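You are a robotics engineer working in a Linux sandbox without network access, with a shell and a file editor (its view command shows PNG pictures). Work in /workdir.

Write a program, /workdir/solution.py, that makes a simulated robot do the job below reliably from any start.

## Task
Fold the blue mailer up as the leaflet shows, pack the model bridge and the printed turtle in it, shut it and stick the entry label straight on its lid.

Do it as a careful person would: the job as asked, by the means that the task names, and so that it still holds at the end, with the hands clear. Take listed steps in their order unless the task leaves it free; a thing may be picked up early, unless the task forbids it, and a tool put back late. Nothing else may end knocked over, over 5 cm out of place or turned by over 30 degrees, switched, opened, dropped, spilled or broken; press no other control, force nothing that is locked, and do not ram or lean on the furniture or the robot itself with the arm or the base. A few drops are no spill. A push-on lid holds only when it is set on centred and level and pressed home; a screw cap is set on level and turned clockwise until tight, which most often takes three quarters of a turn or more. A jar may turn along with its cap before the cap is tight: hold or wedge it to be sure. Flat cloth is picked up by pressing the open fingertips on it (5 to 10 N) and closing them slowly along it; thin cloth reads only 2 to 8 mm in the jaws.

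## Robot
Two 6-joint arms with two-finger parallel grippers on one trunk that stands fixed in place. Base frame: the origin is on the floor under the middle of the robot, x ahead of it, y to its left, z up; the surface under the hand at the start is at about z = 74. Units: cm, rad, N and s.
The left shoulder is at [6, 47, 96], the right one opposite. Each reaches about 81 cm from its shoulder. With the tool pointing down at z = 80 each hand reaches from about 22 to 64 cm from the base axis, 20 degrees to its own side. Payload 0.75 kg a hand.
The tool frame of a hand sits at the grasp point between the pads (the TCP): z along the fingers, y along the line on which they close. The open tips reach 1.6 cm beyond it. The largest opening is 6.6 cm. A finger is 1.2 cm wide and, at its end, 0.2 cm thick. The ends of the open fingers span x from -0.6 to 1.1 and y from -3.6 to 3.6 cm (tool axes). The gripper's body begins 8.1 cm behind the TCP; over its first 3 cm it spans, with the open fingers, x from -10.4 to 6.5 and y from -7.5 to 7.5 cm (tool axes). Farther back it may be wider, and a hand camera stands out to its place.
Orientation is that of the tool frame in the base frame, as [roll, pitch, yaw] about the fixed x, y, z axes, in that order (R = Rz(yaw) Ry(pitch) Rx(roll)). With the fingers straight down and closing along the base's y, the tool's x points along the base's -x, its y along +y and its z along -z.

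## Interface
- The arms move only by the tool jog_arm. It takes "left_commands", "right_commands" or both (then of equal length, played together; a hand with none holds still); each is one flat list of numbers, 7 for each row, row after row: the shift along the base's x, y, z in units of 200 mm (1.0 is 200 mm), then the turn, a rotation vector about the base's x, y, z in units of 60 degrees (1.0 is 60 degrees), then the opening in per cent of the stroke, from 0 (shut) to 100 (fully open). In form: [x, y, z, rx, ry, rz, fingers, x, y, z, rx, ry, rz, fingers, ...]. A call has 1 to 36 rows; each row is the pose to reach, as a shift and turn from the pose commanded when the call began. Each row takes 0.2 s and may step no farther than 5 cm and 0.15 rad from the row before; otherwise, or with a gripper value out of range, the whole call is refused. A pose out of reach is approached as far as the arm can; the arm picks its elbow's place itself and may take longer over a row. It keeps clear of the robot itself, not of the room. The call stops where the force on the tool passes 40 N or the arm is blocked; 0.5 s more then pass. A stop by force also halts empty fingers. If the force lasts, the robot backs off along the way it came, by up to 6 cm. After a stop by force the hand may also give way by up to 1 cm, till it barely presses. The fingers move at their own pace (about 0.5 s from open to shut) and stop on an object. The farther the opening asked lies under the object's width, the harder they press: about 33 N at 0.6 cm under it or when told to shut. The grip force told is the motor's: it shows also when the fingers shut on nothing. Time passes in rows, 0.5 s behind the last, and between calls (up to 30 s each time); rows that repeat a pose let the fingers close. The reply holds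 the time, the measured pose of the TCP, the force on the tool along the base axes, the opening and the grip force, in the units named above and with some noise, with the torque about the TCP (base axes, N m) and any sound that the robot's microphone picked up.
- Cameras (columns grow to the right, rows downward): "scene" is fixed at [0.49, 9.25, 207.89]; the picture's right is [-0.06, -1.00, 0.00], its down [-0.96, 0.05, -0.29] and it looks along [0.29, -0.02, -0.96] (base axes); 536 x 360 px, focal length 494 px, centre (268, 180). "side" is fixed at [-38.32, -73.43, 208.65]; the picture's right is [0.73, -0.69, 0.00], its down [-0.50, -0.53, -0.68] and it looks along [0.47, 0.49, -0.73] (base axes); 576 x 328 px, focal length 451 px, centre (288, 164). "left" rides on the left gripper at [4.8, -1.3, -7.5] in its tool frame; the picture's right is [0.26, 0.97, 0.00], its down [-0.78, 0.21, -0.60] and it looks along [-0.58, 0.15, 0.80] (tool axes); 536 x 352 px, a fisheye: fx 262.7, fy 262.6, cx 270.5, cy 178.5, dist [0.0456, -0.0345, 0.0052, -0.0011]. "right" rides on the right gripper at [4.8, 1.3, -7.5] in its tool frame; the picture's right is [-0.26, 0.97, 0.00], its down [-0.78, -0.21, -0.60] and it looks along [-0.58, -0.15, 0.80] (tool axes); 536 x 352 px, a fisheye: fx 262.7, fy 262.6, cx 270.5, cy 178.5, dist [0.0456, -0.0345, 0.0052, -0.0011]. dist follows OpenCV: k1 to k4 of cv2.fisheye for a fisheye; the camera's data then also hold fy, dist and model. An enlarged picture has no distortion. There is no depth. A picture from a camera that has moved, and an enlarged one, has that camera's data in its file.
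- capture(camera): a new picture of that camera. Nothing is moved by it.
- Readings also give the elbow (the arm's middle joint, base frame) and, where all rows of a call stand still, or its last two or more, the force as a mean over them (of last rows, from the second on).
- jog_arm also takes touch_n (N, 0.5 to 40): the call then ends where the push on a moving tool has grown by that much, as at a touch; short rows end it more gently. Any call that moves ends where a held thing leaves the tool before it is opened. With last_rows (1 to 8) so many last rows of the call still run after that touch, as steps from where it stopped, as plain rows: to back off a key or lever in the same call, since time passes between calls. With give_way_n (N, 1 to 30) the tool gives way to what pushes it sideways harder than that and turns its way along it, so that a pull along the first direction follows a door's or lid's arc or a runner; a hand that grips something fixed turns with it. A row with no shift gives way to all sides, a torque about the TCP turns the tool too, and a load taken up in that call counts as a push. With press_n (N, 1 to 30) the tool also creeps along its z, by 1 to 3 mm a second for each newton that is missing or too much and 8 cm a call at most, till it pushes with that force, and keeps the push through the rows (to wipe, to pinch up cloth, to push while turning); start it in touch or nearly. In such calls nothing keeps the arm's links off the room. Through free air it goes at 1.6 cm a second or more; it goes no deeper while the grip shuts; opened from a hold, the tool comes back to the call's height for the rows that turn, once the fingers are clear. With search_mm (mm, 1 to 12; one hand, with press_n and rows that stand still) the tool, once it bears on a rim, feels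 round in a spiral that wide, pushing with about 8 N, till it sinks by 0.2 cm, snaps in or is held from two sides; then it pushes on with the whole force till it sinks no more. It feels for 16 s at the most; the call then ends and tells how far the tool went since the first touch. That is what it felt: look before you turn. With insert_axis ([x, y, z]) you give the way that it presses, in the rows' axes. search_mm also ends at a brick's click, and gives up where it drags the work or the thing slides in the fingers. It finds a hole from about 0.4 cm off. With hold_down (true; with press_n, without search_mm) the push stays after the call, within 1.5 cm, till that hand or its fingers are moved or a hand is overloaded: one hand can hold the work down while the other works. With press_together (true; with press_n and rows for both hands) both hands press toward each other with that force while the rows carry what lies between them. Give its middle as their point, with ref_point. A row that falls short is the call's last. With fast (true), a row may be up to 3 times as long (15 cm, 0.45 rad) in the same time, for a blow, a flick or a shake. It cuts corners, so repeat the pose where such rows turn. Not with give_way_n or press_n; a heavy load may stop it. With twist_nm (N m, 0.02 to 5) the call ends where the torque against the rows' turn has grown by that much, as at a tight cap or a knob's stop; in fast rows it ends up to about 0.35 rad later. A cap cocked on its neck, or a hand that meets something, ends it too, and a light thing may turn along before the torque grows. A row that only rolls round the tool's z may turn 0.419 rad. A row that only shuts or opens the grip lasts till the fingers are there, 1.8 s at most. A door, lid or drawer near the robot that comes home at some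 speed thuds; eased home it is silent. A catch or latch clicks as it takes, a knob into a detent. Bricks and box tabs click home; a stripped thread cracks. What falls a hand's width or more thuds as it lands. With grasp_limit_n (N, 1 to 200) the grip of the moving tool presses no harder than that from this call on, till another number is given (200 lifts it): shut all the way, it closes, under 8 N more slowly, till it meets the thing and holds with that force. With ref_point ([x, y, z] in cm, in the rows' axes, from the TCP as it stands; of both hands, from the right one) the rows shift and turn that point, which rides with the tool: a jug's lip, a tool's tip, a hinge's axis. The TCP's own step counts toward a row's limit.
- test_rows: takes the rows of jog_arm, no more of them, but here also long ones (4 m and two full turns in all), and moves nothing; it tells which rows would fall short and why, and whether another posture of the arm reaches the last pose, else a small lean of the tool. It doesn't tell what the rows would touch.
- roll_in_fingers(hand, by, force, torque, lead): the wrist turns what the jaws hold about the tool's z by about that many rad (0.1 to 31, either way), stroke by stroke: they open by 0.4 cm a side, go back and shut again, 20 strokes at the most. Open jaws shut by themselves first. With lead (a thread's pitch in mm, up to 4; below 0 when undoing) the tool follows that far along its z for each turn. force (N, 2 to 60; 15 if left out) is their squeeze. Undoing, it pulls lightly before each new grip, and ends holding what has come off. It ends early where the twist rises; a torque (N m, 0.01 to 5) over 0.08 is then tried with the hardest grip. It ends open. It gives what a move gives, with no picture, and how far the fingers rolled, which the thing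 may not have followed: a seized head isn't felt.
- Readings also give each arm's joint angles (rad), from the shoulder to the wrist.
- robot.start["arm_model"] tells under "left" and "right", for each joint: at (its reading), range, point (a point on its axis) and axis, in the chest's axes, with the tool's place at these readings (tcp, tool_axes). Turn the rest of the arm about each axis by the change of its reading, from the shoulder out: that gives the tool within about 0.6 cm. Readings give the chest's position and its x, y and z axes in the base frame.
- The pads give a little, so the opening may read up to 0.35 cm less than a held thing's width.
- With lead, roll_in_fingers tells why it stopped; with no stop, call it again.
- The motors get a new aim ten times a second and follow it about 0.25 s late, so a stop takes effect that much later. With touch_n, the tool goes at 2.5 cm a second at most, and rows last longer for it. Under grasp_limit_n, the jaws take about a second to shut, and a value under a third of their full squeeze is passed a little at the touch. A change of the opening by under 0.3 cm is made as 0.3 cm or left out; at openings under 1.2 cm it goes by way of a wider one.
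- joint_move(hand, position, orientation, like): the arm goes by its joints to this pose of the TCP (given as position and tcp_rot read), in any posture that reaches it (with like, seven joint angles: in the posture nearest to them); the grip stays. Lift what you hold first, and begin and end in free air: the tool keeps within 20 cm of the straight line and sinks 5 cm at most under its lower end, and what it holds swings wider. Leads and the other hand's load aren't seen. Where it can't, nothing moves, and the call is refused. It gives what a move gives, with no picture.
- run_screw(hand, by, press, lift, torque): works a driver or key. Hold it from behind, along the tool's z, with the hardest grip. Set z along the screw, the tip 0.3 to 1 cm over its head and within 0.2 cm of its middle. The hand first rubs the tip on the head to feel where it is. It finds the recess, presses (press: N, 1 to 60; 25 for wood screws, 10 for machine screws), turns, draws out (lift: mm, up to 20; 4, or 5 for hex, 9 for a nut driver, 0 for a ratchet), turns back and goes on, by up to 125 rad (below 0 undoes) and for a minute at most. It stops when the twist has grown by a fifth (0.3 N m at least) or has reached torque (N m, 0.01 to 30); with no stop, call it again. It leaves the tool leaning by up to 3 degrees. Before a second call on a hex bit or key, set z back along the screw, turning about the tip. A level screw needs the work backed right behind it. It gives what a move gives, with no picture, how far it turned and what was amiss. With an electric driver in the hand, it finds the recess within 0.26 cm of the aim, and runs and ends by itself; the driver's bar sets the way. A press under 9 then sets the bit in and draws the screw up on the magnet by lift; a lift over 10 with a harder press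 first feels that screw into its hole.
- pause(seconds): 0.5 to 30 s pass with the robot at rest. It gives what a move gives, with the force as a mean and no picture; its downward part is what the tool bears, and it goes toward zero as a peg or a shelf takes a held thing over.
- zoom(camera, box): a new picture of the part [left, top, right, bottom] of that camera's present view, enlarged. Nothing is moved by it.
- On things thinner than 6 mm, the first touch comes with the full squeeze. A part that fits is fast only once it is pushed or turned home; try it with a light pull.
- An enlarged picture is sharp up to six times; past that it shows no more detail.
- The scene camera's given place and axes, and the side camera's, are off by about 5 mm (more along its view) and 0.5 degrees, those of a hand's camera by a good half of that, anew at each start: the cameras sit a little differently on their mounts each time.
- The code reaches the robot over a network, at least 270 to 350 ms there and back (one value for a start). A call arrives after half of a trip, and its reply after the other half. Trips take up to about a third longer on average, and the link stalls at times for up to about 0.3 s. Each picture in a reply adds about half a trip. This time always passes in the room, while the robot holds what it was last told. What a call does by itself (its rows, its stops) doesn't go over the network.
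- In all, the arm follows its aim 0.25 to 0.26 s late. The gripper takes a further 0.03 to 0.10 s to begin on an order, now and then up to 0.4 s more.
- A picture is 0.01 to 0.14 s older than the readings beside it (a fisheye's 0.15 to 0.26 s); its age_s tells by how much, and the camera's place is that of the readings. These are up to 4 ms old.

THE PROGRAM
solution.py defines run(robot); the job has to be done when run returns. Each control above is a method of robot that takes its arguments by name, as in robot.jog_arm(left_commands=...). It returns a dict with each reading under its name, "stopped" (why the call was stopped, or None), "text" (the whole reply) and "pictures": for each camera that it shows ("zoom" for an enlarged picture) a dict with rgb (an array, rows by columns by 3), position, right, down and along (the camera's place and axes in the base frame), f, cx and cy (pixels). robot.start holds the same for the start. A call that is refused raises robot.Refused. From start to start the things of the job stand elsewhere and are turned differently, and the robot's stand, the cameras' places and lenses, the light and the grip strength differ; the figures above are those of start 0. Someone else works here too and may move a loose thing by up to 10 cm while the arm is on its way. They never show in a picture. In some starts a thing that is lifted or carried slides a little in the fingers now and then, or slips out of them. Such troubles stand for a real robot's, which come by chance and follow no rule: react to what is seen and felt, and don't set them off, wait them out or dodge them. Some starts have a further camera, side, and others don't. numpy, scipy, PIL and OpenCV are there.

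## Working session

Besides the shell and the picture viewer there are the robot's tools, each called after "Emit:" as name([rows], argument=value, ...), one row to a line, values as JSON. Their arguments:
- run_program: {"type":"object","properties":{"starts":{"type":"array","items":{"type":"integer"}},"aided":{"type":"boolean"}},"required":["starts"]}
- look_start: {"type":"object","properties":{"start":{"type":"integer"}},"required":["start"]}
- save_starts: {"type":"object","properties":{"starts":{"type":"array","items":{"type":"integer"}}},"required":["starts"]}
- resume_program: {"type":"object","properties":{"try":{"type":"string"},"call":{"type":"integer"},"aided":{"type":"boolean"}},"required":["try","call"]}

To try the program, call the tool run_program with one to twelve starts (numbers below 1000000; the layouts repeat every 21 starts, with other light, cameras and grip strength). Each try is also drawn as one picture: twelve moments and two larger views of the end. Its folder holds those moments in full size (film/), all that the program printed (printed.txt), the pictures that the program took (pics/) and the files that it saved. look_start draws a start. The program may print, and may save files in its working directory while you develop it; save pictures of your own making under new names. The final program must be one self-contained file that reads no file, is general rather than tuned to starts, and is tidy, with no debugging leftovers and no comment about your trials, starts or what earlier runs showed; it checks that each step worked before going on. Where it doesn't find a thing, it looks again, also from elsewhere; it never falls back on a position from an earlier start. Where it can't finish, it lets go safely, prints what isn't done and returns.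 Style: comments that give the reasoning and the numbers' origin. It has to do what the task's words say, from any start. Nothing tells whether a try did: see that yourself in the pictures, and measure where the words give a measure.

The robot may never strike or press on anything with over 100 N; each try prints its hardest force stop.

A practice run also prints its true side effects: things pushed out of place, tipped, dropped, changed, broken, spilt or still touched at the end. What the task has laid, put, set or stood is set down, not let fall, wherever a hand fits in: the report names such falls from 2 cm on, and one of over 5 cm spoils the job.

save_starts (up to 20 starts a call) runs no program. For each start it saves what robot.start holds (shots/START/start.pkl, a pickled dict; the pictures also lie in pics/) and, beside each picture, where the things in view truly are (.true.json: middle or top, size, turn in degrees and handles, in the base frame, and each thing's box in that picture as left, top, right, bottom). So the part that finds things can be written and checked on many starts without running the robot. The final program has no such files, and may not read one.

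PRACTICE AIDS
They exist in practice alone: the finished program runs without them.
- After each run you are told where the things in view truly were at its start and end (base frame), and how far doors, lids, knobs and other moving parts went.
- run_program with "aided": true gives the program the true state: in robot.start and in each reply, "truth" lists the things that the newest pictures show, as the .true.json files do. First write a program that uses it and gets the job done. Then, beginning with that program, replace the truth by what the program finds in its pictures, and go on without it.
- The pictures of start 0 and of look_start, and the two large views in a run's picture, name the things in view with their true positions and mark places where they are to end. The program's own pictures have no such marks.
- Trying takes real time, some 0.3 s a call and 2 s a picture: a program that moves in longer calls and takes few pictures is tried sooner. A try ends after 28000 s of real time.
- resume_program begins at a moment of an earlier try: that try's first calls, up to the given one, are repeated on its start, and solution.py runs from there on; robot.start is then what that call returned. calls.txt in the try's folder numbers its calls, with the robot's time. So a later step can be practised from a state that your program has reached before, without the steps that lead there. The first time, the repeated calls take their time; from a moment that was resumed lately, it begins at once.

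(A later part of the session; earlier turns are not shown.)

```bash
cd /workdir && cat src/40_fold*
```

```text
# ---------------------------------------------------------------- folding
# A fold is a list of moves in the mailer frame for a working and a holding hand. All
# poses are written for the right hand at the right end, and mirrored for the left hand.
# A crease keeps 0.57 of its fold beyond the first 10 degrees, and 0.65 if it is held
# there for a while. So what has to stand by itself is folded to about 150 degrees.

DWELL = 45                                # rows (9 s) in which a crease takes all the set it will


class Move:
    """Poses for the working hand, the holding hand or both, with options for Rig.move."""

    def __init__(self, work=(), hold=(), **options):
        self.work, self.hold = ([p] if isinstance(p, Pose) else list(p) for p in (work, hold))
        self.options = options

    def within(self, frame):
        """The same move of the right hand and its helper, made in a frame that the mailer's places."""
        return Move([pose.placed(frame) for pose in self.work],
                    [pose.mirrored().placed(frame).mirrored() for pose in self.hold], **self.options)

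    def paths(self, worker):
        return {hand: [pose.of(hand) for pose in poses]
                for hand, poses in ((worker, self.work), (OTHER[worker], self.hold)) if poses}


def outside(folds, panel, u, v):
    """A point of a panel's outer face and the face's normal, with the creases at `folds`."""
    place = Mailer(Frame(), folds).panel(panel)
    return place((u, v, 0)), -place.R[:, 2]


def against(point, normal, R, depth, force):
    """Shut fingers that bear on a face with their flank, `depth` behind their ends."""
    half_sizes = np.array([0.6 + 0.4 * depth, 0.2 + 0.44 * depth])
    middle = point + normal * (half_sizes @ np.abs(normal @ R[:, :2]))
    return Pose(middle + depth * R[:, 2], R, force=-force * normal)


def lift_edge(crease, end, v, hold):
    """Crease a flap that lies flat, so that its edge stays about 2 cm off the table.

    No finger gets under the card. So one pushes the edge toward the crease, three times
    as hard as the crease resists, and takes it up by friction. A fresh crease resists
    most at 13 degrees, and a third less once it has given.
    """
    def edge(angle, out=0.0, push=0.0):
        turn, moment = ry(-angle), np.interp(angle, [0, 16, 26], [0, 22, 12]) * bool(push)
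        return Pose(turn @ U * (end - crease + out) + (crease, v, 0.1), axes(-90, 5, -9), 3.5, U,
                    turn @ (-push, 0, moment / (end - crease)))

    return [Move(edge(0, 0.9).raised(2.2)),
            Move([edge(0, 0.9), edge(0).pushing((-2, 0, -3))], step=0.5),
            Move([edge(0).pushing((-10, 0, -4))] + [edge(a, 0, min(10 + a / 2, 18)) for a in range(4, 43, 4)],
                 hold.pushing(hold.force - 10 * U), step=0.55, rest=DWELL // 3),
            Move([edge(30, -0.2, 8), edge(22), edge(20, 2.3)], hold),
            Move(edge(20, 2.3).shifted((4, 0.5, 0)), step=2)]      # from here its camera sees the flap's slope


def lift_wing():
    hold = Pose((4, 15.7, 0.6), axes(0, 30), 2, force=-25 * UP)
    first, *rest = lift_edge(WING_U, WING_END, 15.7, hold)
    return [Move(first.work, hold.raised(2)), Move(hold=[hold.raised(0), hold], step=0.5), *rest,
            Move(hold=hold.raised(2))]


def raise_back_wall(start=20):
    """Grip the lid by its wing and swing the back wall over, with the lid leaning back.

    The lid has to be bent back to pass the holding hand, and that also keeps it out of the
    way later. First the whole blank is tipped up about the front wall, which creases that.
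    `start` is how far the wing stands off the table.
    """
    def grip(back=0, lid=0, tip=0, wing=None, u=8.9, gap=0.0, push=0.0):
        wing = np.interp(tip + back + lid, [0, 40, 90], [45, 30, 5]) if wing is None else wing
        place = (Frame((0, -HALF_V, 0), rx(tip)) @ Frame((0, HALF_V, 0))
                 @ Mailer(Frame(), {"back wall": back, "lid": lid, "right lid wing": wing}).panel("right lid wing"))
        return Pose(place((u, 15.2 + 0.21 * (u - 8.9), CARD / 2)), place.R @ axes(-90, -12, -90), gap,
                    force=rx(back) @ (0, -3 * bool(push), push))

    def under(wing, u):
        return Pose(grip(wing=wing, u=u).p - 0.15 * UP, grip(wing=48).R, 3.0, U)

    front = Pose((0, -6.4, 0.5), axes(70, 10), 3)
    floor = Pose((0, -2.6, 0.5), axes(0, 0, 12))
    low = max(start - 22, 4)
    tipping = [Move(under(low, 14.2).raised(2.5), front.raised(2)),
               Move([under(low, 14.2), under(low + 2, 11.0), under(max(low, 28), 10.6), under(46, 10.6), under(46, 8.9)],
                    [front, front.pushing(-27 * UP)], step=0.7),
               Move(grip(), step=0.4, rest=3, grasp_limit_n=200),
               Move([grip(tip=a) for a in range(5, 51, 5)], step=1.5),
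               Move([grip(tip=a) for a in range(45, 19, -5)], step=2)]
    swinging = [Move([grip(20, tip=10), grip(25)], [front.shifted((0, -1.5, 4)), floor.raised(4)], swing=True),
                Move(hold=[floor, floor.pushing(-28 * UP)], step=0.7),
                Move([grip(a, push=3) for a in range(40, 81, 10)] + [grip(80, -a, push=12) for a in range(15, 91, 15)]),
                Move([grip(a, lid, push=f) for a, lid, f in ((85, -70, 9), (95, -55, 9), (110, -55, 9), (125, -65, 10),
                                                             (140, -80, 14), (152, -92, 22), (165, -102, 24))], rest=DWELL),
                Move([grip(140, -80), grip(120, -68), grip(106, -60), grip(106, -60, wing=20)]),
                Move(grip(106, -60, wing=20, gap=6)),
                Move(grip(106, -60, wing=20, u=15, gap=6)),
                Move(hold=floor.raised(3))]
    # With its lid lifted the blank needs less room behind, and is drawn away from the robot's platform.
    return tipping + [move.within(Frame(1.5 * V)) for move in swinging]


def raise_front_wall():
    """Get a finger under the creased front wall and push it over as far as its ears let it.

    Both hands work at the holder's end, since it finds no room between the two walls.
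    """
    def push(angle, force=0.0, reach=4.5):
        point, normal = outside({"front wall": angle}, "front wall", -6.7, -HALF_V - reach)
        R = axes(0, np.interp(angle, [20, 90], [25, 36]), np.interp(angle, [40, 90], [22, 14]))
        return Pose(point, R, 2.6, -V, -force * normal)

    hold = Pose((10, 2.2, 0.5), ry(36) @ axes(-50))
    return [Move(push(3, reach=6.5).raised(4), hold.raised(3)),
            Move(push(3, reach=6.5), [hold, hold.pushing(-28 * UP)], step=0.8),
            Move([push(8, reach=4.7)] + [push(a, min(a / 4, 4 + a / 20)) for a in range(20, 141, 10)], step=0.8, rest=DWELL),
            Move([push(a) for a in range(125, 70, -15)] + [push(70).raised(4)]),
            Move(hold=hold.backed(4), step=2)]


FRONT_GRIP = Pose((2.5, -HALF_V, 3.4), axes(0, 42), force=-22 * UP)


def grip_front_wall():
    """The best hold on the box: it also keeps the front wall upright."""
    above = FRONT_GRIP.opened(4).shifted(-0.5 * V)
    return [Move(hold=above.raised(5)),
            Move(hold=[above, FRONT_GRIP.opened(0)], rest=3, grasp_limit_n=200),
            Move(hold=FRONT_GRIP)]


def release_front_wall():
    """The hand stops pressing before it opens, or it would shoot down the wall."""
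    return [Move(hold=FRONT_GRIP.opened(0), rest=1),
            Move(hold=[FRONT_GRIP.opened(4), FRONT_GRIP.opened(4).raised(5)], step=1.5)]


def pinch_over(crease, inward, reach, last, rest):
    """Push a flap round an upright crease until it nearly lies on its panel.

    From 40 degrees on, the other finger stays behind that panel and backs it.
    """
    def push(angle, force=0.0):
        along, normal = cosd(angle) * U + sind(angle) * inward, sind(angle) * U - cosd(angle) * inward
        R = axes(0, np.interp(angle, [0, 120], [34, 28]))
        point = reach * along + CARD / 2 * normal + U * np.clip(2 * sind(angle), 0, 1) + R[:, 2]
        point -= 0.65 * np.clip(3 * cosd(angle), 0, 1) * inward
        return Pose(crease + point, R, (0.65 + point @ inward) * (angle > 40), inward,
                    -force * normal * [1, angle < 90, 1])

    start = push(-20).shifted(0.6 * U)
    return [Move(start.shifted(3.5 * U)),
            Move([start] + [push(a, 4) for a in (*range(0, 121, 20), 135, 148, last)], step=0.8, rest=rest),
            Move([push(a) for a in (140, 115, 90, 70)] + [push(70).shifted((2, 0, 6))], step=1.5)]


def fold_front_ear():
    return pinch_over((EAR_U, -HALF_V, 3.1), V, 3.1, 160, DWELL // 5)


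def fold_back_ear():
    """Push the back ear round. Its wall's fold has bent it back by 40 degrees, under the lid's wing.

    The wall must not be pushed back, or the ear's corner will be in the side wall's way. So the
    hand leans by more than the 24 degrees of the fingers' flanks, and only their ends touch, low down.
    """
    def push(angle, force=0.0):
        point, normal = outside({"back wall": 90, "right back ear": angle}, "right back ear", EAR_U + 3.3, 5.9)
        return against(point, normal, axes(np.interp(angle, [90, 140], [0, -42]), np.interp(angle, [0, 100], [44, 31])), 0.4, force)

    behind = Pose((10.6, 10, 1.2), push(0).R)
    return [Move(behind.shifted(4.5 * U)),
            Move([behind] + [push(a, 4) for a in (*range(0, 121, 20), 135, 155)], step=0.8, rest=DWELL // 2),
            Move([push(a) for a in (140, 115, 90, 70)] + [push(70).shifted((4, 1, 3))], step=1.5)]


def lift_side():
    return lift_edge(TOP_U, INNER_END, -2.6, FRONT_GRIP)


def side_point(outer, roll, u):
    """On the inner wall; its own crease gives way first, the wall top's only round the ears."""
    top = np.interp(roll, [0, 110, 180], [0, 15, 90])
    folds = {"right outer wall": outer, "right wall top": top, "right inner wall": roll - top}
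    return outside(folds, "right inner wall", u, np.interp(roll, [40, 120], [0, 0.7]))


def raise_side():
    """Get a finger under the creased side flap and stand the outer wall up."""
    def push(outer, roll, force=0.0, u=19.1):
        point, normal = side_point(outer, roll, u)
        return Pose(point, axes(-90, 5, -np.interp(outer + roll, [30, 60, 130], [30, 26, 15])), 3.5, U, -force * normal)

    return [Move(push(0, 4, u=22.5).raised(3)),
            Move([push(0, 4, u=22.5), push(0, 4, u=22), push(0, 6, u=19.4), push(0, 12, u=19.2)]),
            Move([push(0, 30, 3)] + [push(a, 38, 3) for a in range(10, 91, 10)]),
            Move([push(a, 30) for a in (75, 60, 45, 35)] + [push(35, 30).raised(6)], step=1.5)]


SIDE_GRIP = Pose((8.5, 1.7, 3.0), axes(-90, -3))


def roll_side(risen=45, rolled=0):
    """Roll the inner wall over the ears with one finger, while the other backs the outer wall.

    Its tab has to be forced over the floor for the last 20 degrees, so the squeeze is made low down.
    `risen` and `rolled` are how far the outer wall and the rest of the flap stand folded.
    """
    def push(outer, roll, force=0.0):
        point, normal = side_point(outer, roll, np.interp(roll, [105, 150], [18.8, 20.4]))
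        back = np.interp(roll, [30, 60, 90, 150], [12, 10.5, 9.6, 9.1]) if outer == 90 else point[0] + 5
        R = axes(-90, 5, -np.interp(outer + roll, [90, 150, 200, 245], [25, 12, 10, 0]))
        return Pose(point + normal * np.interp(outer + roll, [90, 140], [0.4, 0.1]), R, back - point[0], -U,
                    -force * normal * [roll < 90, 0, 1])

    first = np.clip(rolled, 30, 110)
    if rolled < 80:
        start = push(risen - 15, first - 5)
        above, rising = start.shifted((4.5, 0, 6)), [start] + [push(a, first, 3) for a in np.linspace(risen, 90, 4)]
    else:                                             # it has sprung open; then only the outer finger can stand it up
        hinge = Frame((HALF_U, 0, CARD / 2))
        rising = [push(90, first).placed(hinge @ Frame(R=ry(a)) @ hinge.inv()) for a in np.linspace(90 - risen, -3, 5)]
        start = rising[0].shifted(1.5 * U)
        above, rising = start.raised(5), [start] + rising
    squeeze = Pose((8.5, 0.7, 0.8), axes(-90, 5))
    return [Move(above),
            Move(rising),
            Move([push(90, a, 5) for a in range(45, 166, 15) if a > first], step=0.5),
            Move([squeeze.opened(1), squeeze], step=0.3, rest=5, grasp_limit_n=200),
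            Move([squeeze.opened(1.6), SIDE_GRIP.opened(1.6), SIDE_GRIP], rest=4, grasp_limit_n=8)]


def right_back_wall():
    """Pull the back wall upright by its far ear: while it leans, the corner of its near ear props the rolled wall."""
    grip = Pose((EAR_U, 1.9, 2.4), axes(-90, 0, -6))
    upright = grip.shifted((0, -0.4, -0.9))
    return [Move(hold=grip.opened(4).raised(5.5)),
            Move(hold=[grip.opened(4), grip], rest=5, grasp_limit_n=10),
            Move(hold=upright.pushing(-4 * UP), step=0.3, rest=3),
            Move(hold=upright.opened(4), rest=2, grasp_limit_n=200),
            Move(hold=[upright.opened(4).raised(6.5), upright.opened(4).shifted((4, -2, 6.5))])]


def lock_side():
    """Press the ridge of the rolled wall while the other hand eases its grip, so that the tab drops into its slot.

    In the grip, the tab stands just beyond the slot; unloaded, it would spring back over it.
    A fingertip's corner would pierce the ridge, so the tips stand out by 1 cm and a finger's edge presses.
    """
    ridge = Pose((-10.3, -1.9, 6.3), rz(-45) @ ry(62) @ axes(-105))
    away = ridge.shifted((9, -3, 4))
    return [Move(hold=away),
            Move(hold=ridge.raised(1), step=2, rest=2, free=True),
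            Move(hold=[ridge.raised(0.3), ridge.pushing(-16 * UP), ridge.pushing(-34 * UP)], rest=2),
            Move(SIDE_GRIP.opened(1.5), rest=3),
            Move(hold=[ridge.pushing(-force * UP) for force in (28, 24, 20, 16, 12, 8, 34)], rest=2),
            Move(SIDE_GRIP, rest=3),
            Move(hold=ridge.raised(1), rest=2),
            Move(hold=away, step=2)]


def release_side():
    return [Move(SIDE_GRIP.opened(4), rest=2, grasp_limit_n=200), Move(SIDE_GRIP.opened(4).shifted((0, -2, 6)))]


def press_ridge():
    """Press home a rolled wall whose tab has only begun to enter its slot, with the edges of both fingers."""
    ridge = against(np.array([8.2, -1, 6.1]), UP, axes(0, 67), 1.2, 32)
    return [Move(ridge.raised(2)), Move([ridge.raised(0.3), ridge], step=0.5, rest=4), Move(ridge.raised(3))]


def wing_crease(lid):
    """A frame whose z axis is the wing's crease and whose y axis points out of the lid's outer face."""
    return Frame((WING_U, HALF_V, WALL + CARD / 2), rx(lid))


def crease_wing(lid):
    """Turn a wing in the grip; pushed, its fresh crease would hold and the lid give way."""
    def grip(angle, gap=0.0, reach=1.4):
        return Pose((reach, 0, 4.5), axes(0, 70), gap).placed(wing_crease(lid) @ Frame(R=rz(-angle)))

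    return [Move(grip(0, 4.5, 7)),
            Move([grip(0, 4.5), grip(0, 1.5), grip(0)], rest=3, grasp_limit_n=200),
            Move([grip(a) for a in range(12, 49, 12)], rest=DWELL // 3),
            Move([grip(24), grip(22, 3), grip(22, 3, 7.5)])]


def fold_wing(lid):
    """Push a creased wing round from the side, while the lid still leans back and is clear of the holding hand.

    The lid gives by some 20 degrees, and then comes to bear on the other finger.
    """
    def push(angle, force=0.0):
        turn = rz(-angle)
        point = turn @ (3.7, CARD / 2, 4.2)
        return Pose(point, axes(0, 70), (0.65 - point[1]) * (angle > 50), -V,
                    turn @ V * -force * [1, angle < 90, 1]).placed(wing_crease(lid))

    return [Move(push(-24).shifted(3.5 * U)),
            Move([push(-24)] + [push(a, 4) for a in (*range(0, 121, 20), 135, 148, 156)], step=0.8, rest=DWELL),
            Move([push(a) for a in (140, 115, 90, 70)] + [push(70).shifted(3 * U)], step=1.5)]


def crease_tuck(lid):
    """Turn the tuck flap over in the grip, as a wing is."""
    def grip(tuck, gap=0.0, u=3.5):
        place = Mailer(Frame(), {"back wall": 90, "lid": lid, "tuck flap": tuck}).panel("tuck flap")
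        return Pose(place((u, 20.4, CARD / 2)), place.R @ rx(-90) @ axes(180, -68), gap)

    return [Move(grip(0, 5, 9.5)),
            Move([grip(0, 5), grip(0, 1.5), grip(0)], rest=3, grasp_limit_n=200),
            Move([grip(a) for a in range(10, 116, 15)]),
            Move([grip(90), grip(60), grip(55, 3), grip(55, 3).backed(7)])]


RIM_PRESS = Pose((8.28, 1.5, 6.2), ry(72) @ axes(-90), force=-13 * UP)


def hold_rim():
    """Press the middle of a side wall, just outside the wing's way; held at a corner, the box would turn.

    11 N hold it against the lid's crease, and from 19 N on a fingertip can pierce the ridge.
    """
    return [Move(hold=RIM_PRESS.raised(1.2)), Move(hold=[RIM_PRESS.raised(0.3), RIM_PRESS], step=0.6)]


def shut_lid(start, u=-2.0, tilt=20):
    """Pinch the tuck flap under the lid, one finger on each, and lead it in behind the front wall.

    The flap only folds under the fingertip while the lid is being pushed shut and resists.
    It passes the wall at 106 degrees or more, but must not be folded much further,
    for its spring is what keeps the lid shut.
    """
    def fetch(lid):
        ridge = outside({"back wall": 90, "lid": lid}, "lid", u, TUCK_V)[0]
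        R = rx(np.interp(lid, [-10, 25], [0, -22])) @ axes(0, tilt)
        # Once the crease resists in full, the finger slides down the lid: its friction then holds the box down.
        return Pose(ridge - rx(max(lid, 0)) @ UP * np.interp(lid, [-50, -30, 30], [2.0, 1.4, 2.4]), R, OPEN, V,
                    (0, -3, np.interp(lid, [-35, -15], [0, -3])))

    def pinch(lid, tuck, lean, slack=0.0):
        folds = {"back wall": 90, "lid": lid, "tuck flap": tuck}
        on_flap = outside(folds, "tuck flap", u, TUCK_V + 4.2)[0]
        on_lid, normal = outside(folds, "lid", u, TUCK_V)
        gap = (on_lid - on_flap) @ normal / (rx(lean) @ V @ normal)
        return Pose(on_flap, rx(lean) @ axes(0, tilt), min(gap + slack, OPEN), -V, (0, np.interp(tuck, [60, 98, 120], [0, 4, 2]), -3))

    def press(v, z, lean=0, gap=4.8, force=0):
        return Pose((u, v, z), rx(lean) @ axes(0, tilt), gap, V, -force * UP)

    return [Move(fetch(start).shifted((8, 2, 5.5))),
            Move([fetch(start).shifted((0, 2, z)) for z in (5.5, 0)] + [fetch(a) for a in np.linspace(start, 30, 9)]),
            Move([pinch(30, 50, -22, 0.8), pinch(37, 66, -15, 0.7), pinch(43, 82, -5, 0.7), pinch(47, 98, 5, 0.3)], step=0.5),
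            Move([pinch(48, 120, 18)], step=0.4),
            Move([pinch(56, 120, 25), pinch(64, 118, 30)], step=0.5),
            Move([press(0.4, 7.9, 11, 4.4, 8), press(0.2, 7.5, 0, 5.5, 8), press(-1.5, 6.3, force=8)], step=0.4),
            Move([press(-1.5, 7.6), press(-3.3, 7.6), press(-3.3, 6.1, force=10)], rest=DWELL // 3),
            Move(hold=[RIM_PRESS.raised(0.3), RIM_PRESS.raised(1).backed(3)]),
            Move(press(-3.3, 13))]
```

```bash
cd /workdir && cat src/00_head.py src/10_motion.py
```

```text
import collections
import contextlib
import copy
import functools
import itertools
import re

import cv2
import numpy as np
from scipy import ndimage
from scipy.optimize import approx_fprime, least_squares
from scipy.spatial import ConvexHull
from scipy.spatial.transform import Rotation

HANDS = ("left", "right")
SIDE = {"left": -1, "right": 1}          # which end of the mailer a hand works at
OTHER = {"left": "right", "right": "left"}
TABLE_Z = 74.0
U, V, UP = np.eye(3)


class Trouble(Exception):
    """A step cannot be done, or did not work."""


class OutOfReach(Trouble):
    """An arm cannot take a pose."""


# ---------------------------------------------------------------- geometry

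def unit(v):
    v = np.asarray(v, float)
    return v / np.linalg.norm(v, axis=-1, keepdims=True)


def sind(a):
    return np.sin(np.radians(a))


def cosd(a):
    return np.cos(np.radians(a))


def wrap(a, period=360.0):
    return (a + period / 2) % period - period / 2


def rx(a):
    c, s = cosd(a), sind(a)
    return np.array([[1, 0, 0], [0, c, -s], [0, s, c]])


def ry(a):
    c, s = cosd(a), sind(a)
    return np.array([[c, 0, s], [0, 1, 0], [-s, 0, c]])


def rz(a):
    c, s = cosd(a), sind(a)
    return np.array([[c, -s, 0], [s, c, 0], [0, 0, 1]])


def from_rotvec(v):
    return cv2.Rodrigues(np.asarray(v, float))[0]


def to_rotvec(R):
    return Rotation.from_matrix(R).as_rotvec()


class Frame:
    """A rigid placement: local points -> outer points."""

    def __init__(self, p=(0, 0, 0), R=None):
        self.p = np.array(p, float)
        self.R = np.eye(3) if R is None else R

    def __call__(self, points):
        return np.asarray(points, float) @ self.R.T + self.p

    def __matmul__(self, other):
        return Frame(self(other.p), self.R @ other.R)

    def inv(self):
        return Frame(-self.R.T @ self.p, self.R.T)

    @property
    def yaw(self):
        return np.degrees(np.arctan2(self.R[1, 0], self.R[0, 0]))


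def stacked(frames):
    return Frame([frame.p for frame in frames], np.array([frame.R for frame in frames]))


def blend(a, b, share):
    return Frame(a.p + share * (b.p - a.p), from_rotvec(share * to_rotvec(b.R @ a.R.T)) @ a.R)


def apart(a, b, size=10):
    """How far two frames put a thing of this size from itself."""
    return np.linalg.norm(a.p - b.p) + size * np.linalg.norm(to_rotvec(b.R @ a.R.T))

# ---------------------------------------------------------------- the arms

OPEN = 6.6
TIP = np.array([0.25, 0.0, 1.6])          # middle of the fingers' ends, tool frame
POINT_DOWN = np.diag([-1.0, 1.0, -1.0])


def axes(camera, tilt=0.0, bank=0.0):
    """Tool axes for fingers that point down, with the hand camera toward azimuth `camera`.

    `tilt` leans the hand toward its camera, `bank` across that, toward azimuth `camera` - 90.
    """
    return rz(camera) @ rx(bank) @ ry(tilt) @ rz(180) @ POINT_DOWN


def camera_frame(picture):
    right, down, along = (picture[axis] for axis in ("right", "down", "along"))
    return Frame(picture["position"], Rotation.from_matrix(np.column_stack([right, down, along])).as_matrix())


class Pose:
    """Where a hand is to be: the middle of its fingertips, its axes and its opening.

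    With `finger`, `point` is the end of the finger that lies toward that direction.
    `force` is what the fingertips are to exert there.
    """

    def __init__(self, point, R, gap=0.0, finger=(0, 0, 0), force=(0, 0, 0)):
        self.p = np.asarray(point, float) - np.sign(R[:, 1] @ finger) * gap / 2 * R[:, 1]
        self.R = R
        self.gap = gap
        self.force = np.asarray(force, float)

    def mirrored(self):
        flip = np.array([-1, 1, 1])
        return Pose(self.p * flip, flip[:, None] * self.R * [1, -1, 1], self.gap, force=self.force * flip)

    def of(self, hand):
        """Poses are written for the right hand."""
        return self if hand == "right" else self.mirrored()

    def placed(self, frame):
        return Pose(frame(self.p), frame.R @ self.R, self.gap, force=frame.R @ self.force)

    def pushing(self, force):
        return Pose(self.p, self.R, self.gap, force=force)

    def shifted(self, by):
        return Pose(self.p + by, self.R, self.gap)

    def raised(self, by):
        return self.shifted(by * UP)

    def backed(self, by):
        return self.shifted(-by * self.R[:, 2])

    def opened(self, gap):
        return Pose(self.p, self.R, gap)

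    @property
    def tool(self):
        return Frame(self.p - self.R @ TIP, self.R)


class Arm:
    """Kinematics of one arm, with what makes it differ from its readings and commands."""

    JOINTS = [0, 1, 3, 4, 5, 6]                       # the third of the seven readings is a dummy
    TOOL = np.array([[0, 0, 1.0], [0, 1, 0], [-1, 0, 0]])   # tool axes in the last link's

    def __init__(self, hand, start):
        model = start["arm_model"][hand]
        points = np.array(model["point"]) + start["chest position"]
        self.hand = hand
        self.shoulder = points[1]
        self.upper = np.linalg.norm(points[3] - points[1])
        self.fore = np.linalg.norm(points[5] - points[3])
        self.reach = np.linalg.norm(np.array(model["tcp"]) + start["chest position"] - points[5])
        bend = np.arccos(unit(points[3] - points[1]) @ unit(points[5] - points[3]))
        self.crook = model["at"][3] - bend             # the elbow sits ahead of the upper arm's line
        turn = np.sign(model["axis"][0][2])           # the left arm's three rolls count the other way
        self.sense = np.array([turn, 1, 1, turn, 1, turn])
        self.range = np.array(model["range"])[self.JOINTS]
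        self.offsets = np.zeros(6)                    # true minus read joint angles
        self.mount = np.zeros(6)                      # the hand camera's shift (cm) and turn (rad)
        self.read(start)
        self.camera = self.tool_read.inv() @ camera_frame(start["pictures"][hand])
        self.gap = self.read_gap
        self.laden = False
        self.goal = self.q.copy()                     # read angles that the last move aimed at
        self.push = np.zeros(3)                       # and the force that it was to exert
        self.drag = np.zeros(6)                       # side of the friction band of each joint
        # The hands start pointing straight down and hang below their command.
        self.command = Frame([*self.tool_read.p[:2], self.tool_read.p[2] + 0.65], POINT_DOWN)
        self.doubt = 0.7                              # the share of a miss that is put down to that guess

    def read(self, reply):
        self.tool_read = Frame(reply[self.hand + "_position"],
                               Rotation.from_euler("xyz", reply[self.hand + "_tcp_rot"]).as_matrix())
        self.q = np.array(reply[self.hand + "_joint angles"])[self.JOINTS]
        self.read_gap = reply[self.hand + "_finger_gap"]
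        self.force = np.array(reply[self.hand + "_wrist_force"])

    def links(self, q):
        """Elbow, wrist and tool axes at the joint angles q."""
        a = np.degrees(q * self.sense)
        waist = rz(a[0])
        elbow = self.shoulder + waist @ ry(a[1] + np.degrees(self.crook)) @ (self.upper * UP)
        fore = waist @ ry(a[1] + a[2] - 90)
        return elbow, elbow + self.fore * fore[:, 0], fore @ rx(a[3]) @ ry(a[4]) @ rx(a[5]) @ self.TOOL

    def forward(self, q):
        _, wrist, R = self.links(q)
        return Frame(wrist + self.reach * R[:, 2], R)

    def inverse(self, tool):
        """Joint angles for one tool frame or a stack of them, with the elbow up and the wrist bent down.

        Also gives how far the wrist is from the shoulder.
        """
        d = tool.p - self.reach * tool.R[..., 2] - self.shoulder
        far = np.linalg.norm(d, axis=-1)
        lift = np.arccos(np.clip((self.upper ** 2 + far ** 2 - self.fore ** 2) / (2 * self.upper * far), -1, 1))
        bend = np.arccos(np.clip((far ** 2 - self.upper ** 2 - self.fore ** 2) / (2 * self.upper * self.fore), -1, 1))
        waist, lean = np.arctan2(d[..., 1], d[..., 0]), np.arccos(d[..., 2] / far) - lift
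        fore = Rotation.from_euler("ZY", np.stack([waist, lean + bend - np.pi / 2], -1))
        W = fore.inv().as_matrix() @ tool.R @ self.TOOL.T
        q = [waist, lean - self.crook, bend + self.crook, np.arctan2(W[..., 1, 0], -W[..., 2, 0]),
             np.arccos(np.clip(W[..., 0, 0], -1, 1)), np.arctan2(W[..., 0, 1], W[..., 0, 2])]
        return np.stack(q, -1) * self.sense, far

    def ease(self, tool):
        """Read joint angles for true tool frames, and their margin from the arm's limits (cm, or tenths of a rad)."""
        q, far = self.inverse(tool)
        q = q - self.offsets
        stops = np.minimum(q - self.range[:, 0], self.range[:, 1] - q).min(-1)
        # The wrist has to pass the arm's own base. A straight wrist is singular: its two rolls would spin.
        return q, np.min([self.upper + self.fore - 0.7 - far, far - 15, 10 * (stops - 0.06), 10 * (q[..., 4] - 0.1)], axis=0)

    def angles_for(self, pose):
        q, margin = self.ease(pose.tool)
        if margin < -0.4:                             # the margins are for planning; a move may use some up
            raise OutOfReach(f"the {self.hand} arm cannot take its hand to {np.round(pose.p)}")
        return q

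    def pose_at(self, q, gap):
        tool = self.forward(q + self.offsets)
        return Pose(tool(TIP), tool.R, gap)

    @property
    def pose(self):
        """Where the hand truly is."""
        return self.pose_at(self.q, self.read_gap)

    @property
    def target(self):
        """Where the hand was last sent."""
        return self.pose_at(self.goal, self.gap)

    def miss(self, pose):
        return apart(self.pose.tool, pose.tool)

    def load(self, q):
        """Gravity's moments (N m) on the joints, from rough link masses (kg)."""
        elbow, wrist, R = self.links(q)
        out = rz(np.degrees(q[0] * self.sense[0]))[:, 0]
        e, w, t = (elbow - self.shoulder) @ out, (wrist - elbow) @ out, R[:, 2] @ out
        at_elbow = 0.0981 * (1.64 * w + 10.0 * t)
        return np.array([0, at_elbow + 0.0981 * 2.79 * e, at_elbow, 0, 0, 0])

    def sag(self, q):
        """How far the joints rest beyond their command (fitted: rad per N m)."""
        return self.load(q) * [0, 0.002, 0.0011, 0, 0, 0]

    def band(self, q):
        """How far friction makes each joint trail its command (fitted; it grows with load)."""
        return ([2, 2.5, 4, 3.4, 3.8, 3] + np.abs(self.load(q)) * [0, 1.2, 0.8, 0, 0, 0]) / 1000

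    def give(self, q, force):
        """How far each joint's command has to lead for the fingertips to exert a force.

        The waist is by far the softest joint, so a plain push beyond a surface would
        come out askew. Measured: 3 mm/N across the arm, 0.5 along it and 0.85 downward.
        """
        if not force.any():
            return np.zeros(6)
        here = self.forward(q)(TIP)
        levers = np.array([self.forward(q + d)(TIP) - here for d in 1e-4 * np.eye(6)]) / 1e-2
        return levers @ force * [0.0125, 0.0029, 0.0033, 0.016, 0.003, 0]

    def command_for(self, q, drag, push):
        return self.forward(q - self.sag(q) + drag * self.band(q) + self.give(q, push))

    def halt(self, push):
        """Guess the command of an arm that has not got to where it was sent."""
        self.command = self.command_for(self.q, 0, push)
        self.goal, self.push, self.doubt = self.q.copy(), push, 0.7

    def between(self, q0, pose, step, swing, least=1):
        """Joint angles, one set a row, that take the fingertips straight to a pose.

        With `swing` the wrist joints go evenly to their new angles, which keeps a large
        turn off the straight wrist and the roll's end stops; else the tool turns evenly.
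        """
        first = self.pose_at(q0, pose.gap)
        q1 = self.angles_for(pose)
        turn = to_rotvec(pose.R @ first.R.T)
        spin = np.abs(q1 - q0).max() / 0.12 if swing else np.abs(q1 - q0).max() / 0.3
        count = int(np.ceil(max(1, least, np.linalg.norm(pose.p - first.p) / step, np.linalg.norm(turn) / 0.09, spin)))
        path = []
        for t in np.arange(1, count + 1) / count:
            point = first.p + t * (pose.p - first.p)
            if swing:
                q = q0 + t * (q1 - q0)
                q[:3] = least_squares(lambda a: self.pose_at(np.r_[a, q[3:]], 0).p - point, q[:3], method="lm").x
            else:
                q = self.angles_for(Pose(point, from_rotvec(t * turn) @ first.R))
            if np.abs(q - (path[-1] if path else q0)).max() > 0.8:
                raise OutOfReach(f"the {self.hand} wrist would flip on the way to {np.round(pose.p)}")
            path.append(q)
        return path

    def plan(self, poses, step, swing):
        """Commands, one a row, that make up for sag and friction on the way through poses."""
        rows = []
        q0, drag, last, before, gap = self.goal, self.drag, self.command, self.push, self.gap
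        for pose in poses:
            ramp = int(np.ceil(np.linalg.norm(pose.force - before) / 5))
            if pose.force.any():
                path = self.between(q0, pose, step, swing, ramp)
                ramp = len(path)
            else:                                     # stop pushing before leaving, or the work is dragged
                path = [q0] * ramp + self.between(q0, pose, step, swing)
            for i, q in enumerate(path, 1):
                push = pose.force if i >= ramp else before + (pose.force - before) * i / ramp
                # A joint that moves by 2 mrad has to be pulled from the far edge of its band.
                drag = np.clip(drag + (q - q0) / 0.001, -1, 1)
                for share in np.arange(1, 0.4, -0.05):                # rather push less than be refused
                    command = self.command_for(q, drag, share * push)
                    if not push.any() or off_platform(self.hand, command, pose.gap) > 0.5:
                        break
                turn = to_rotvec(command.R @ last.R.T)
                parts = int(max(np.linalg.norm(turn) / 0.145, np.linalg.norm(command.p - last.p) / 4.8)) + 1
                for t in np.arange(1, parts + 1) / parts:
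                    rows.append((blend(last, command, t), gap + (pose.gap - gap) * i / len(path), q, drag, push))
                q0, last = q, command
            before, gap = pose.force, pose.gap
        return rows


class Rig:
    """The robot, moved by true poses of its fingertips."""

    def __init__(self, robot):
        self.robot = robot
        self.arms = {hand: Arm(hand, robot.start) for hand in HANDS}
        self.scene_mount = np.zeros(6)                # the scene camera's shift (cm) and turn (rad)
        self.clicks = 0

    def __getitem__(self, hand):
        return self.arms[hand]

    def take(self, reply):
        for arm in self.arms.values():
            arm.read(reply)
        self.clicks += sum("heard" in line and "click" in line for line in reply["text"].split("\n"))

    def move(self, paths, step=1.0, swing=False, rest=0, free=False, **options):
        """Take each named hand through its poses; `step` is cm a row.

        `free` says that the hands end in free air, where any miss is an error in the
        command that we keep track of, and is learnt from. Returns whether the move ran through.
        """
        plans = {hand: self[hand].plan([poses] if isinstance(poses, Pose) else poses, step, swing)
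                 for hand, poses in paths.items()}
        count = max(map(len, plans.values())) + rest
        holding = {hand: arm.target.pushing(0.9 * arm.push) for hand, arm in self.arms.items()
                   if hand not in plans and arm.push.any()}
        if not self.play({hand: rows + rows[-1:] * (count - len(rows)) for hand, rows in plans.items()}, options):
            if holding:                               # a stop also ends the other hand's push
                self.move(holding)
            return False
        if free:
            for hand in plans:
                arm = self[hand]
                miss = arm.pose.p - arm.target.p
                if np.linalg.norm(miss) > 0.9:        # more than friction explains
                    arm.doubt = 0.7
                arm.command.p += arm.doubt * np.clip(miss, -2, 2)
                arm.doubt = max(0.2, 0.65 * arm.doubt)
        return True

    def play(self, plans, options):
        """Send rows to the robot, 36 at a time."""
        while any(plans.values()):
            orders = {}
            for hand, rows in plans.items():
                start = self[hand].command
                orders[hand + "_commands"] = [float(n) for command, gap, *_ in rows[:36] for n in (
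                    *(command.p - start.p) / 20, *to_rotvec(command.R @ start.R.T) / np.radians(60),
                    np.clip(100 * gap / OPEN, 0, 100))]
            reply = self.robot.jog_arm(**orders, **options)
            for hand, rows in plans.items():
                arm = self[hand]
                arm.command, arm.gap, arm.goal, arm.drag, arm.push = rows[:36][-1]
            self.take(reply)
            if not reply["stopped"] and "out of reach" not in reply["text"]:
                plans = {hand: rows[36:] for hand, rows in plans.items()}
                continue
            for hand, arm in self.arms.items():
                if reply["stopped"]:                  # that resets both commands
                    arm.halt(np.zeros(3))
                elif f"{hand} hand out of reach" in reply["text"] or arm.miss(arm.target) > 3:
                    arm.halt(arm.push)
            # Card that slides from between the jaws is taken for a lost load; then the fold goes on.
            row = re.search(r"stopped in row (\d+).*left the tool", reply["text"])
            if not row or any(arm.laden for arm in self.arms.values()):
                return False
            for hand, rows in plans.items():
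                command, *rest = rows[min(int(row[1]), len(rows)) - 1]
                plans[hand] = [(blend(self[hand].command, command, t), *rest) for t in (0.35, 0.7, 1)] + rows[int(row[1]):]
        return True
```

```bash
cd /workdir && cat src/55_bench.py
```

```text
# ---------------------------------------------------------------- the bench

# From where each hand looks at the blank to learn its own errors: fingertips, camera's azimuth, tilt, bank.
# They span the postures of the folds, and are high enough for errors of 3 cm.
LOOKS = [(11, 0, 17, 0, 0, 0), (10, 6, 12, 40, 5, 25), (17, 0, 12, 0, 25, 0), (16, -4, 12, -20, 30, 20),
         (6, -2, 12, 0, -12, 15), (7, -8, 14, -50, 0, 0), (3, -9, 15, -90, 0, 0), (11, -8, 12, -90, 0, -32),
         (7, -6, 12, -115, -15, -20)]


class Bench:
    """What lies where on the table, and the ways in which the hands look, travel and shift things."""

    def __init__(self, robot):
        self.robot = robot
        self.rig = Rig(robot)
        self.cameras = {name: Camera(self.rig, name, robot.start["pictures"][name]) for name in ("scene", *HANDS)}
        self.room = PLATFORM
        self.table = self.leaflet = self.label = self.mailer = None
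        self.toys = {}                    # name: frame, of those that lie on the table
        self.locked = set()               # creases that cannot move any more
        self.holds = {}                   # hand: the mailer's frame when it took hold of it
        self.label_held = False           # by the right hand

    # ---- looking

    def view(self, name, middle=None, size=None):
        """A new picture: of `size` cm round a point, or else of all that the camera sees well."""
        camera = self.cameras[name]
        half = camera.size / 2 * (0.85 if name in HANDS else 1, 1)
        centre = camera.size / 2
        if middle is not None:
            half = np.minimum(half, half / half[1] * size / 2 / camera.grain(middle))
            centre = np.clip(camera.pixels(middle), half, camera.size - half)
        box = [int(n) for n in (*centre - half, *centre + half)]
        return View(self.rig, name, self.robot.zoom(camera=name, box=box)["pictures"]["zoom"])

    def search(self, what, find, *first):
        """Find a thing: in the view given, in the scene with the hands out of the way, then from each free hand."""
        def views():
            yield from first
            self.park()
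            yield self.view("scene")
            for hand, (x, y) in itertools.product(set(HANDS) - set(self.holds), ((36, 35), (45, 15))):
                self.travel({hand: Pose((x, -SIDE[hand] * y, TABLE_Z + 25), axes(-90 * SIDE[hand], -20), OPEN)})
                yield self.view(hand)

        for view in views():
            found = find(view)
            if found is not None:
                return found
        raise Trouble(f"the {what} is nowhere to be seen")

    def survey(self):
        """Find everything, and learn the arms' and cameras' errors from the flat blank."""
        self.park()
        view = self.view("scene")
        table = self.search("table", find_table, view)
        self.table = ConvexHull(table)
        self.leaflet = self.search("leaflet", lambda view: find_leaflet(view, table), view)
        self.look_at_label(view)
        for _ in range(3):
            flat = Mailer(on_table(35, 0, 0))
            self.mailer = self.search("blank", lambda view: find_mailer(view, flat, range(-180, 180, 3)))
            middle = self.mailer.frame(5 * V)
            views = [self.view("scene", middle, 50)]
            above = Frame(np.clip(middle, (33, -8, 0), (40, 8, TABLE_Z)), rz(-90))
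            for hand in HANDS:
                for look in LOOKS:
                    pose = Move(Pose(look[:3], axes(*look[3:]), OPEN)).paths(hand)[hand][0].placed(above)
                    if self.rig[hand].ease(pose.tool)[1] > 0.5:
                        self.travel({hand: pose}, exactly=False)
                        views.append(self.view(hand))
                self.park()
            blank, miss = calibrate(self.rig, views, self.mailer.frame)
            self.mailer = Mailer(blank)
            self.look()
            if miss < 1.0 and apart(blank, self.mailer.frame) < 0.3:
                self.look_at_label(self.view("scene", self.label.p, 30))
                return
        raise Trouble("the cameras do not agree on where the blank lies")

    def look_at_label(self, view):
        self.label = self.search("label", find_label, view)
        self.room = Shape([*PLATFORM.parts, self.leaflet, self.label(FEEDER), self.label(block((-3, 3), (-3.5, 3.5), (-6, 0)))])

    def look(self, expected=None):
        """Bring the model of the mailer up to date; `expected` names the creases that were just worked on."""
        expected, before = expected or {}, self.mailer
        guess = before.folded(expected)
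        doubts = {name: (int(min(angle, before.folds[name])) - 20, int(max(angle, before.folds[name])) + 25)
                  for name, angle in expected.items()}
        loose = [name for name in guess.showing if name in expected or abs(guess.folds[name]) > 4 and name not in self.locked]
        doubts = {name: doubts[name] for name in doubts if name in loose}
        for again in (False, True):
            corners = np.vstack(list(guess.slabs.values()))
            views = [self.view("scene", (corners.min(0) + corners.max(0)) / 2, np.ptp(corners, axis=0).max() + 6)]
            views += [self.view(hand) for hand in HANDS if np.linalg.norm(self.rig[hand].pose.p - guess.frame.p) < 35]
            for view in views if "lid" in self.locked else ():
                view.hide((guess.frame @ LABEL_ON_LID)(block((-3.5, 3.5), (-3.8, 3.5), [0])))
            self.mailer = fit_mailer(views, guess, loose, doubts)
            if expected and agreement(views[0], self.mailer) < 0.94:      # the fold may have failed altogether
                self.mailer = max(self.mailer, fit_mailer(views, before, loose, doubts), key=lambda fit: agreement(views[0], fit))
            if again or agreement(views[0], self.mailer) > 0.75:
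                return
            guess = self.search("mailer", lambda view: find_mailer(view, guess, range(-60, 61, 3)), self.view("scene"))

    def look_at_toys(self):
        view = self.view("scene")
        for toy in TOYS:
            place = find_toy(view, toy)
            if place and not self.in_box(place.p):
                self.toys[toy.name] = place

    def in_box(self, point):
        return np.all(np.abs(self.mailer.frame.inv()((*point[:2], TABLE_Z))[:2]) < (HALF_U - 1, HALF_V))

    def on_table(self, points):
        """How far inside the table's edge a set of points lies, or each of several sets."""
        return -(points[..., :2] @ self.table.equations[:, :2].T + self.table.equations[:, 2]).max(axis=(-2, -1))

    # ---- moving the hands

    def shapes(self, but=None, folds=None):
        """All that a hand has to keep clear of."""
        toys = [self.toys[toy.name](toy.bulk) for toy in TOYS if toy.name in self.toys and toy is not but]
        mailer = self.mailer.folded(folds) if folds else self.mailer
        return [Shape(self.room.parts + toys)] + ([mailer.shape] if mailer else [])

    def travel(self, goals, exactly=True, folds=None):
        """Take hands through free air to poses in the base frame; `folds` are what the other hand holds folded."""
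        for leg in Traffic(self.rig, self.shapes(folds=folds)).legs(goals, self.holds or folds):
            if not self.rig.move(leg, step=2.5, swing=True, rest=1, free=True):
                raise Trouble("a hand was stopped on its way")
        for _ in range(3 * exactly):
            if not any(self.rig[hand].doubt > 0.25 and np.linalg.norm(self.rig[hand].pose.p - goal.p) > 0.4
                       for hand, goal in goals.items()):
                break
            self.rig.move(goals, rest=1, free=True)

    def park(self, hands=HANDS):
        goals = {hand: parked(hand).opened(self.rig[hand].gap) for hand in hands
                 if hand not in self.holds and np.linalg.norm(self.rig[hand].target.p - parked(hand).p) > 5}
        if goals:
            self.travel(goals, exactly=False)

    def placed(self, worker, move, frame=None):
        """A move in the base frame. A hand that holds the mailer stays where it took hold."""
        return {hand: [pose.placed(self.holds.get(hand) or frame or self.mailer.frame) for pose in poses]
                for hand, poses in move.paths(worker).items()}

    def starts(self, worker, move):
        return {hand: poses[0] for hand, poses in self.placed(worker, move).items()}

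    def approach(self, worker, move):
        """Go to where a fold begins, and look once more from there. Returns whether the fold can go ahead."""
        frame, goals = self.mailer.frame, self.starts(worker, move)
        self.travel(goals)
        self.look()
        return apart(frame, self.mailer.frame) < 1.0 and all(np.linalg.norm(self.rig[hand].pose.p - goal.p) < 1.5
                                                             for hand, goal in goals.items())

    def perform(self, worker, moves, frame=None):
        """Make moves; one that is stopped well short of its end is taken up once more from where it has got to."""
        for move in moves:
            paths = self.placed(worker, move, frame)
            for _ in range(2):
                if self.rig.move(paths, **move.options) or all(self.rig[hand].miss(paths[hand][-1]) < 3 for hand in paths):
                    break
                paths = {hand: poses[np.argmin([self.rig[hand].miss(pose) for pose in poses]):] for hand, poses in paths.items()}
            else:
                raise Trouble("a hand was stopped in the midst of a fold")

    def take_hold(self, hand):
        """Have this hand grip the front wall and press the mailer down by it."""
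        if hand in self.holds:
            return
        grips = [Stage(worker, grip_front_wall(), self.mailer.folds) for worker in (OTHER[hand], hand)]
        if margin(self, grips[:1], self.mailer.frame) < 0.2 < margin(self, grips[1:], self.mailer.frame):
            self.take_hold(OTHER[hand])               # it is out of this hand's reach and has to be handed over
            self.slide(OTHER[hand], best_place(self, grips))
        self.let_go()
        first, *rest = grip_front_wall()
        self.travel({OTHER[hand]: standing_by(OTHER[hand])}, exactly=False)
        if not any(self.approach(OTHER[hand], first) for _ in range(3)):
            raise Trouble("the mailer does not lie still")
        self.perform(OTHER[hand], rest)
        if self.rig[hand].miss(self.rig[hand].target) > 1.2:
            self.perform(OTHER[hand], release_front_wall())
            raise Trouble("the hand does not get down onto the front wall")
        self.holds[hand] = self.mailer.frame
        self.mailer = self.mailer.folded({"front wall": 90})
        self.look()

    def let_go(self):
        for hand in list(self.holds):
            self.perform(OTHER[hand], release_front_wall())
            del self.holds[hand]

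    def stand_back(self):
        """Get the hands clear after a step has been broken off; only the label stays in the fingers."""
        for hand, arm in self.rig.arms.items():
            if arm.laden:
                self.rig.move({hand: arm.target.raised(TABLE_Z + 0.5 - arm.target.p[2])}, touch_n=15)
                arm.laden = False
                self.rig.move({hand: arm.pose.opened(arm.read_gap + 0.8)}, rest=2)
            if hand in self.holds or hand == "right" and self.label_held:
                continue
            if arm.gap < 1:                           # wide enough for a folded wall to lose its spring
                self.rig.move({hand: arm.pose.opened(min(arm.read_gap + 3.5, OPEN))}, rest=2, grasp_limit_n=200)
            if self.mailer and self.mailer.shape.distance(arm.pose.p[None]) < 4:
                self.draw_back(hand)
        self.park()                                   # before letting go, lest a finger take the mailer along
        self.let_go()
        self.park()

    def draw_back(self, hand):
        """Draw a hand back along its fingers, which frees them however the card lies round them."""
        traffic = Traffic(self.rig, [self.room])
        for pose in map(self.rig[hand].target.backed, (7, 5, 3)):
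            with contextlib.suppress(OutOfReach):
                if traffic.is_free(traffic.start, {hand: [pose]}, least=0.5):
                    self.rig.move({hand: pose})
                    return

    # ---- moving things

    def bring(self, stage, later=(), holder=None):
        """Have the mailer lie where a stage has room, and if it can be the `later` ones too."""
        stages = [stage] + ([Stage(OTHER[holder], grip_front_wall())] if holder else [])
        for least in (0.9, 0.4, 0.1, 0.1):
            stay = margin(self, stages, self.mailer.frame) > least
            goal = self.mailer.frame if stay else best_place(self, [*stages, *later])
            if later and not stay and margin(self, [*stages, *later], goal) < 1.5:
                goal = best_place(self, stages)
            stay = apart(goal, self.mailer.frame) < 0.4
            frames = [] if stay else route(self, goal, holder)
            outline = lowest(self.mailer.frame.inv()(self.mailer.shape.points), 2.0)
            self.clear_toys(np.vstack([goal(stage.points) for stage in stages] + [frame(outline) for frame in frames]))
            if holder:
                self.take_hold(holder)
            if stay:
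                return
            if holder:
                self.slide(holder, goal)
            else:
                self.drag(goal)
        if margin(self, stages, self.mailer.frame) < -0.4:
            raise Trouble("there is no room on the table for the next fold")

    def drag(self, goal):
        """Press the fingertips of both hands on the card and slide it to `goal`, stroke by stroke."""
        for _ in range(16):
            frame, frames = self.mailer.frame, route(self, goal)
            tracks = stroke(self, frames)
            self.travel({hand: track[0].raised(2) for hand, track in tracks.items()})
            self.look()
            if apart(frame, self.mailer.frame) > 1.0:
                continue
            self.rig.move({hand: [track[0].raised(0), track[0].pushing(-DRAG_PRESS * UP)] for hand, track in tracks.items()})
            through = self.rig.move(tracks, step=0.6, rest=2)
            self.rig.move({hand: self.rig[hand].pose.raised(3) for hand in HANDS})
            self.mailer = Mailer(frames[len(tracks["left"]) - 1] if through else frame, self.mailer.folds)
            self.look()
            if len(tracks["left"]) >= len(frames) - 1:
                return

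    def slide(self, hand, goal):
        """Move the mailer by its front wall."""
        self.travel({OTHER[hand]: standing_by(OTHER[hand])}, exactly=False)
        hold = self.mailer.frame.inv() @ self.holds[hand]
        grip = FRONT_GRIP.raised(0.25).of(hand)       # only a press that begins with a way down overcomes the joints' friction
        self.rig.move({hand: [grip.placed(frame @ hold) for frame in route(self, goal, hand)]}, step=1.5, rest=2)
        self.holds[hand] = goal @ hold
        self.perform(OTHER[hand], [Move(hold=FRONT_GRIP)])
        self.mailer = Mailer(goal, self.mailer.folds)
        self.look()

    def clear_toys(self, points):
        """Set a toy aside if the card or a hand is going to come near it."""
        self.look_at_toys()
        for toy in TOYS:
            if toy.name in self.toys and nearest(points, self.toys[toy.name](toy.bulk)) < 2.5:
                self.set_aside(toy, points)

    def set_aside(self, toy, points):
        """Take a toy to the far left, clear of `points` and where it is easy to pick up again."""
        self.let_go()
        self.park(["right"])
        others = np.vstack([self.mailer.shape.points] + [self.toys[name].p for name in self.toys if name != toy.name])
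        spots = [spot for spot in block(range(30, 57, 2), range(20, 53, 2), [TABLE_Z])[:, None]
                 if self.on_table(spot) > 6 and self.room.distance(spot) > 10 and nearest(others, spot) > 9]
        if not spots:
            raise Trouble(f"there is no room to set the {toy.name} aside")
        (x, y, _), = max(spots, key=lambda spot: min(nearest(points, spot), 8) + min(spot[0, 1], 46) - 0.2 * abs(spot[0, 0] - 46))
        self.carry(toy, lambda: [on_table(x, y, yaw) for yaw in (0, 180, 30, 210, -30, 150)], skews=range(-45, 46, 15))

    def grip_for(self, toy, places, skews=(0,)):
        """The left hand's best grip across a toy and the best of `places` to set it down at, if there are any.

        A skewed grip reaches more, but leaves the toy turned in the fingers.
        """
        def spare(pose):
            poses = [pose.raised(height) for height in (0, 4, 8)]
            angles, ease = arm.ease(stacked([pose.tool for pose in poses]))
            if ease.min() < -0.3:
                return -9
            return min(1.5, ease.min() + 0.3, *(leeway(arm, pose) - 0.4 for pose in poses),
                       *(clearance(arm, q, pose.gap, shape) + 0.8 for q in angles for shape in shapes))

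        def cost(skew, tilt):
            return 0.025 * (abs(skew) + abs(tilt))

        arm, shapes, score, best = self.rig["left"], self.shapes(but=toy), -np.inf, None
        leans = sorted(itertools.product(skews, (-36, -24, -12, 0, 12, 24, 36, 44, 52)), key=lambda lean: cost(*lean))
        for (skew, tilt), turn in itertools.product(leans, (0, 180)):
            if 1.5 - cost(skew, tilt) <= score:
                break
            grip = Pose((0, 0, 0.45), axes(turn + skew, tilt), min(toy.width + 2.2 + abs(skew) / 25, OPEN))
            taking = spare(grip.placed(self.toys[toy.name]))
            for place in places if taking > 0 else ():
                least = min(taking, spare(grip.opened(toy.width).placed(place)))
                if least > 0 and least - cost(skew, tilt) > score:
                    score, best = least - cost(skew, tilt), (grip, place)
        return best

    def carry(self, toy, places, skews=(0,)):
        """Take a toy from the table and set it down at one of the frames that `places` gives."""
        hand, arm = "left", self.rig["left"]
        for _ in range(4):
            self.toys[toy.name] = self.search(toy.name, lambda view: find_toy(view, toy), self.view("scene"))
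            choices = places()
            grip, place = self.grip_for(toy, choices, skews) or (None, None)
            if not grip:
                raise Trouble(f"the hand cannot get at the {toy.name}")
            self.travel({hand: grip.placed(self.toys[toy.name]).raised(3)})
            lying = find_toy(self.view(hand), toy) or find_toy(self.view("scene"), toy)
            if not lying or np.linalg.norm(lying.p - self.toys[toy.name].p) > 1.5:
                self.park([hand])
                continue
            take = grip.placed(Frame(lying.p, rz(wrap(lying.yaw - self.toys[toy.name].yaw, 180)) @ self.toys[toy.name].R))
            self.rig.move({hand: [take.raised(2), take]}, rest=1)
            self.rig.move({hand: take.opened(0)}, rest=4, grasp_limit_n=20)
            arm.laden = True
            del self.toys[toy.name]
            try:
                if not self.rig.move({hand: take.opened(0).raised(2)}) or arm.read_gap < toy.width - 1.5:
                    raise Trouble(f"the {toy.name} is not in the fingers")
                height = 7.5 if self.in_box(place.p) else 2.5
                self.travel({hand: grip.placed(place).opened(0).raised(height)})
                put = grip.placed(places()[choices.index(place)]).opened(0)
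                self.rig.move({hand: [put.raised(height), put]}, rest=2)
            except Trouble as trouble:
                if arm.read_gap > 1:
                    raise
                print(f"Once more: {trouble}.")
                arm.laden = False
                self.park([hand])
                continue
            arm.laden = False
            self.rig.move({hand: put.opened(arm.read_gap + 0.8)}, rest=2)
            self.rig.move({hand: put.opened(arm.gap).raised(height + 0.5)}, grasp_limit_n=200)
            if not self.in_box(place.p):
                self.toys[toy.name] = place
            return
        raise Trouble(f"the {toy.name} could not be carried")
```

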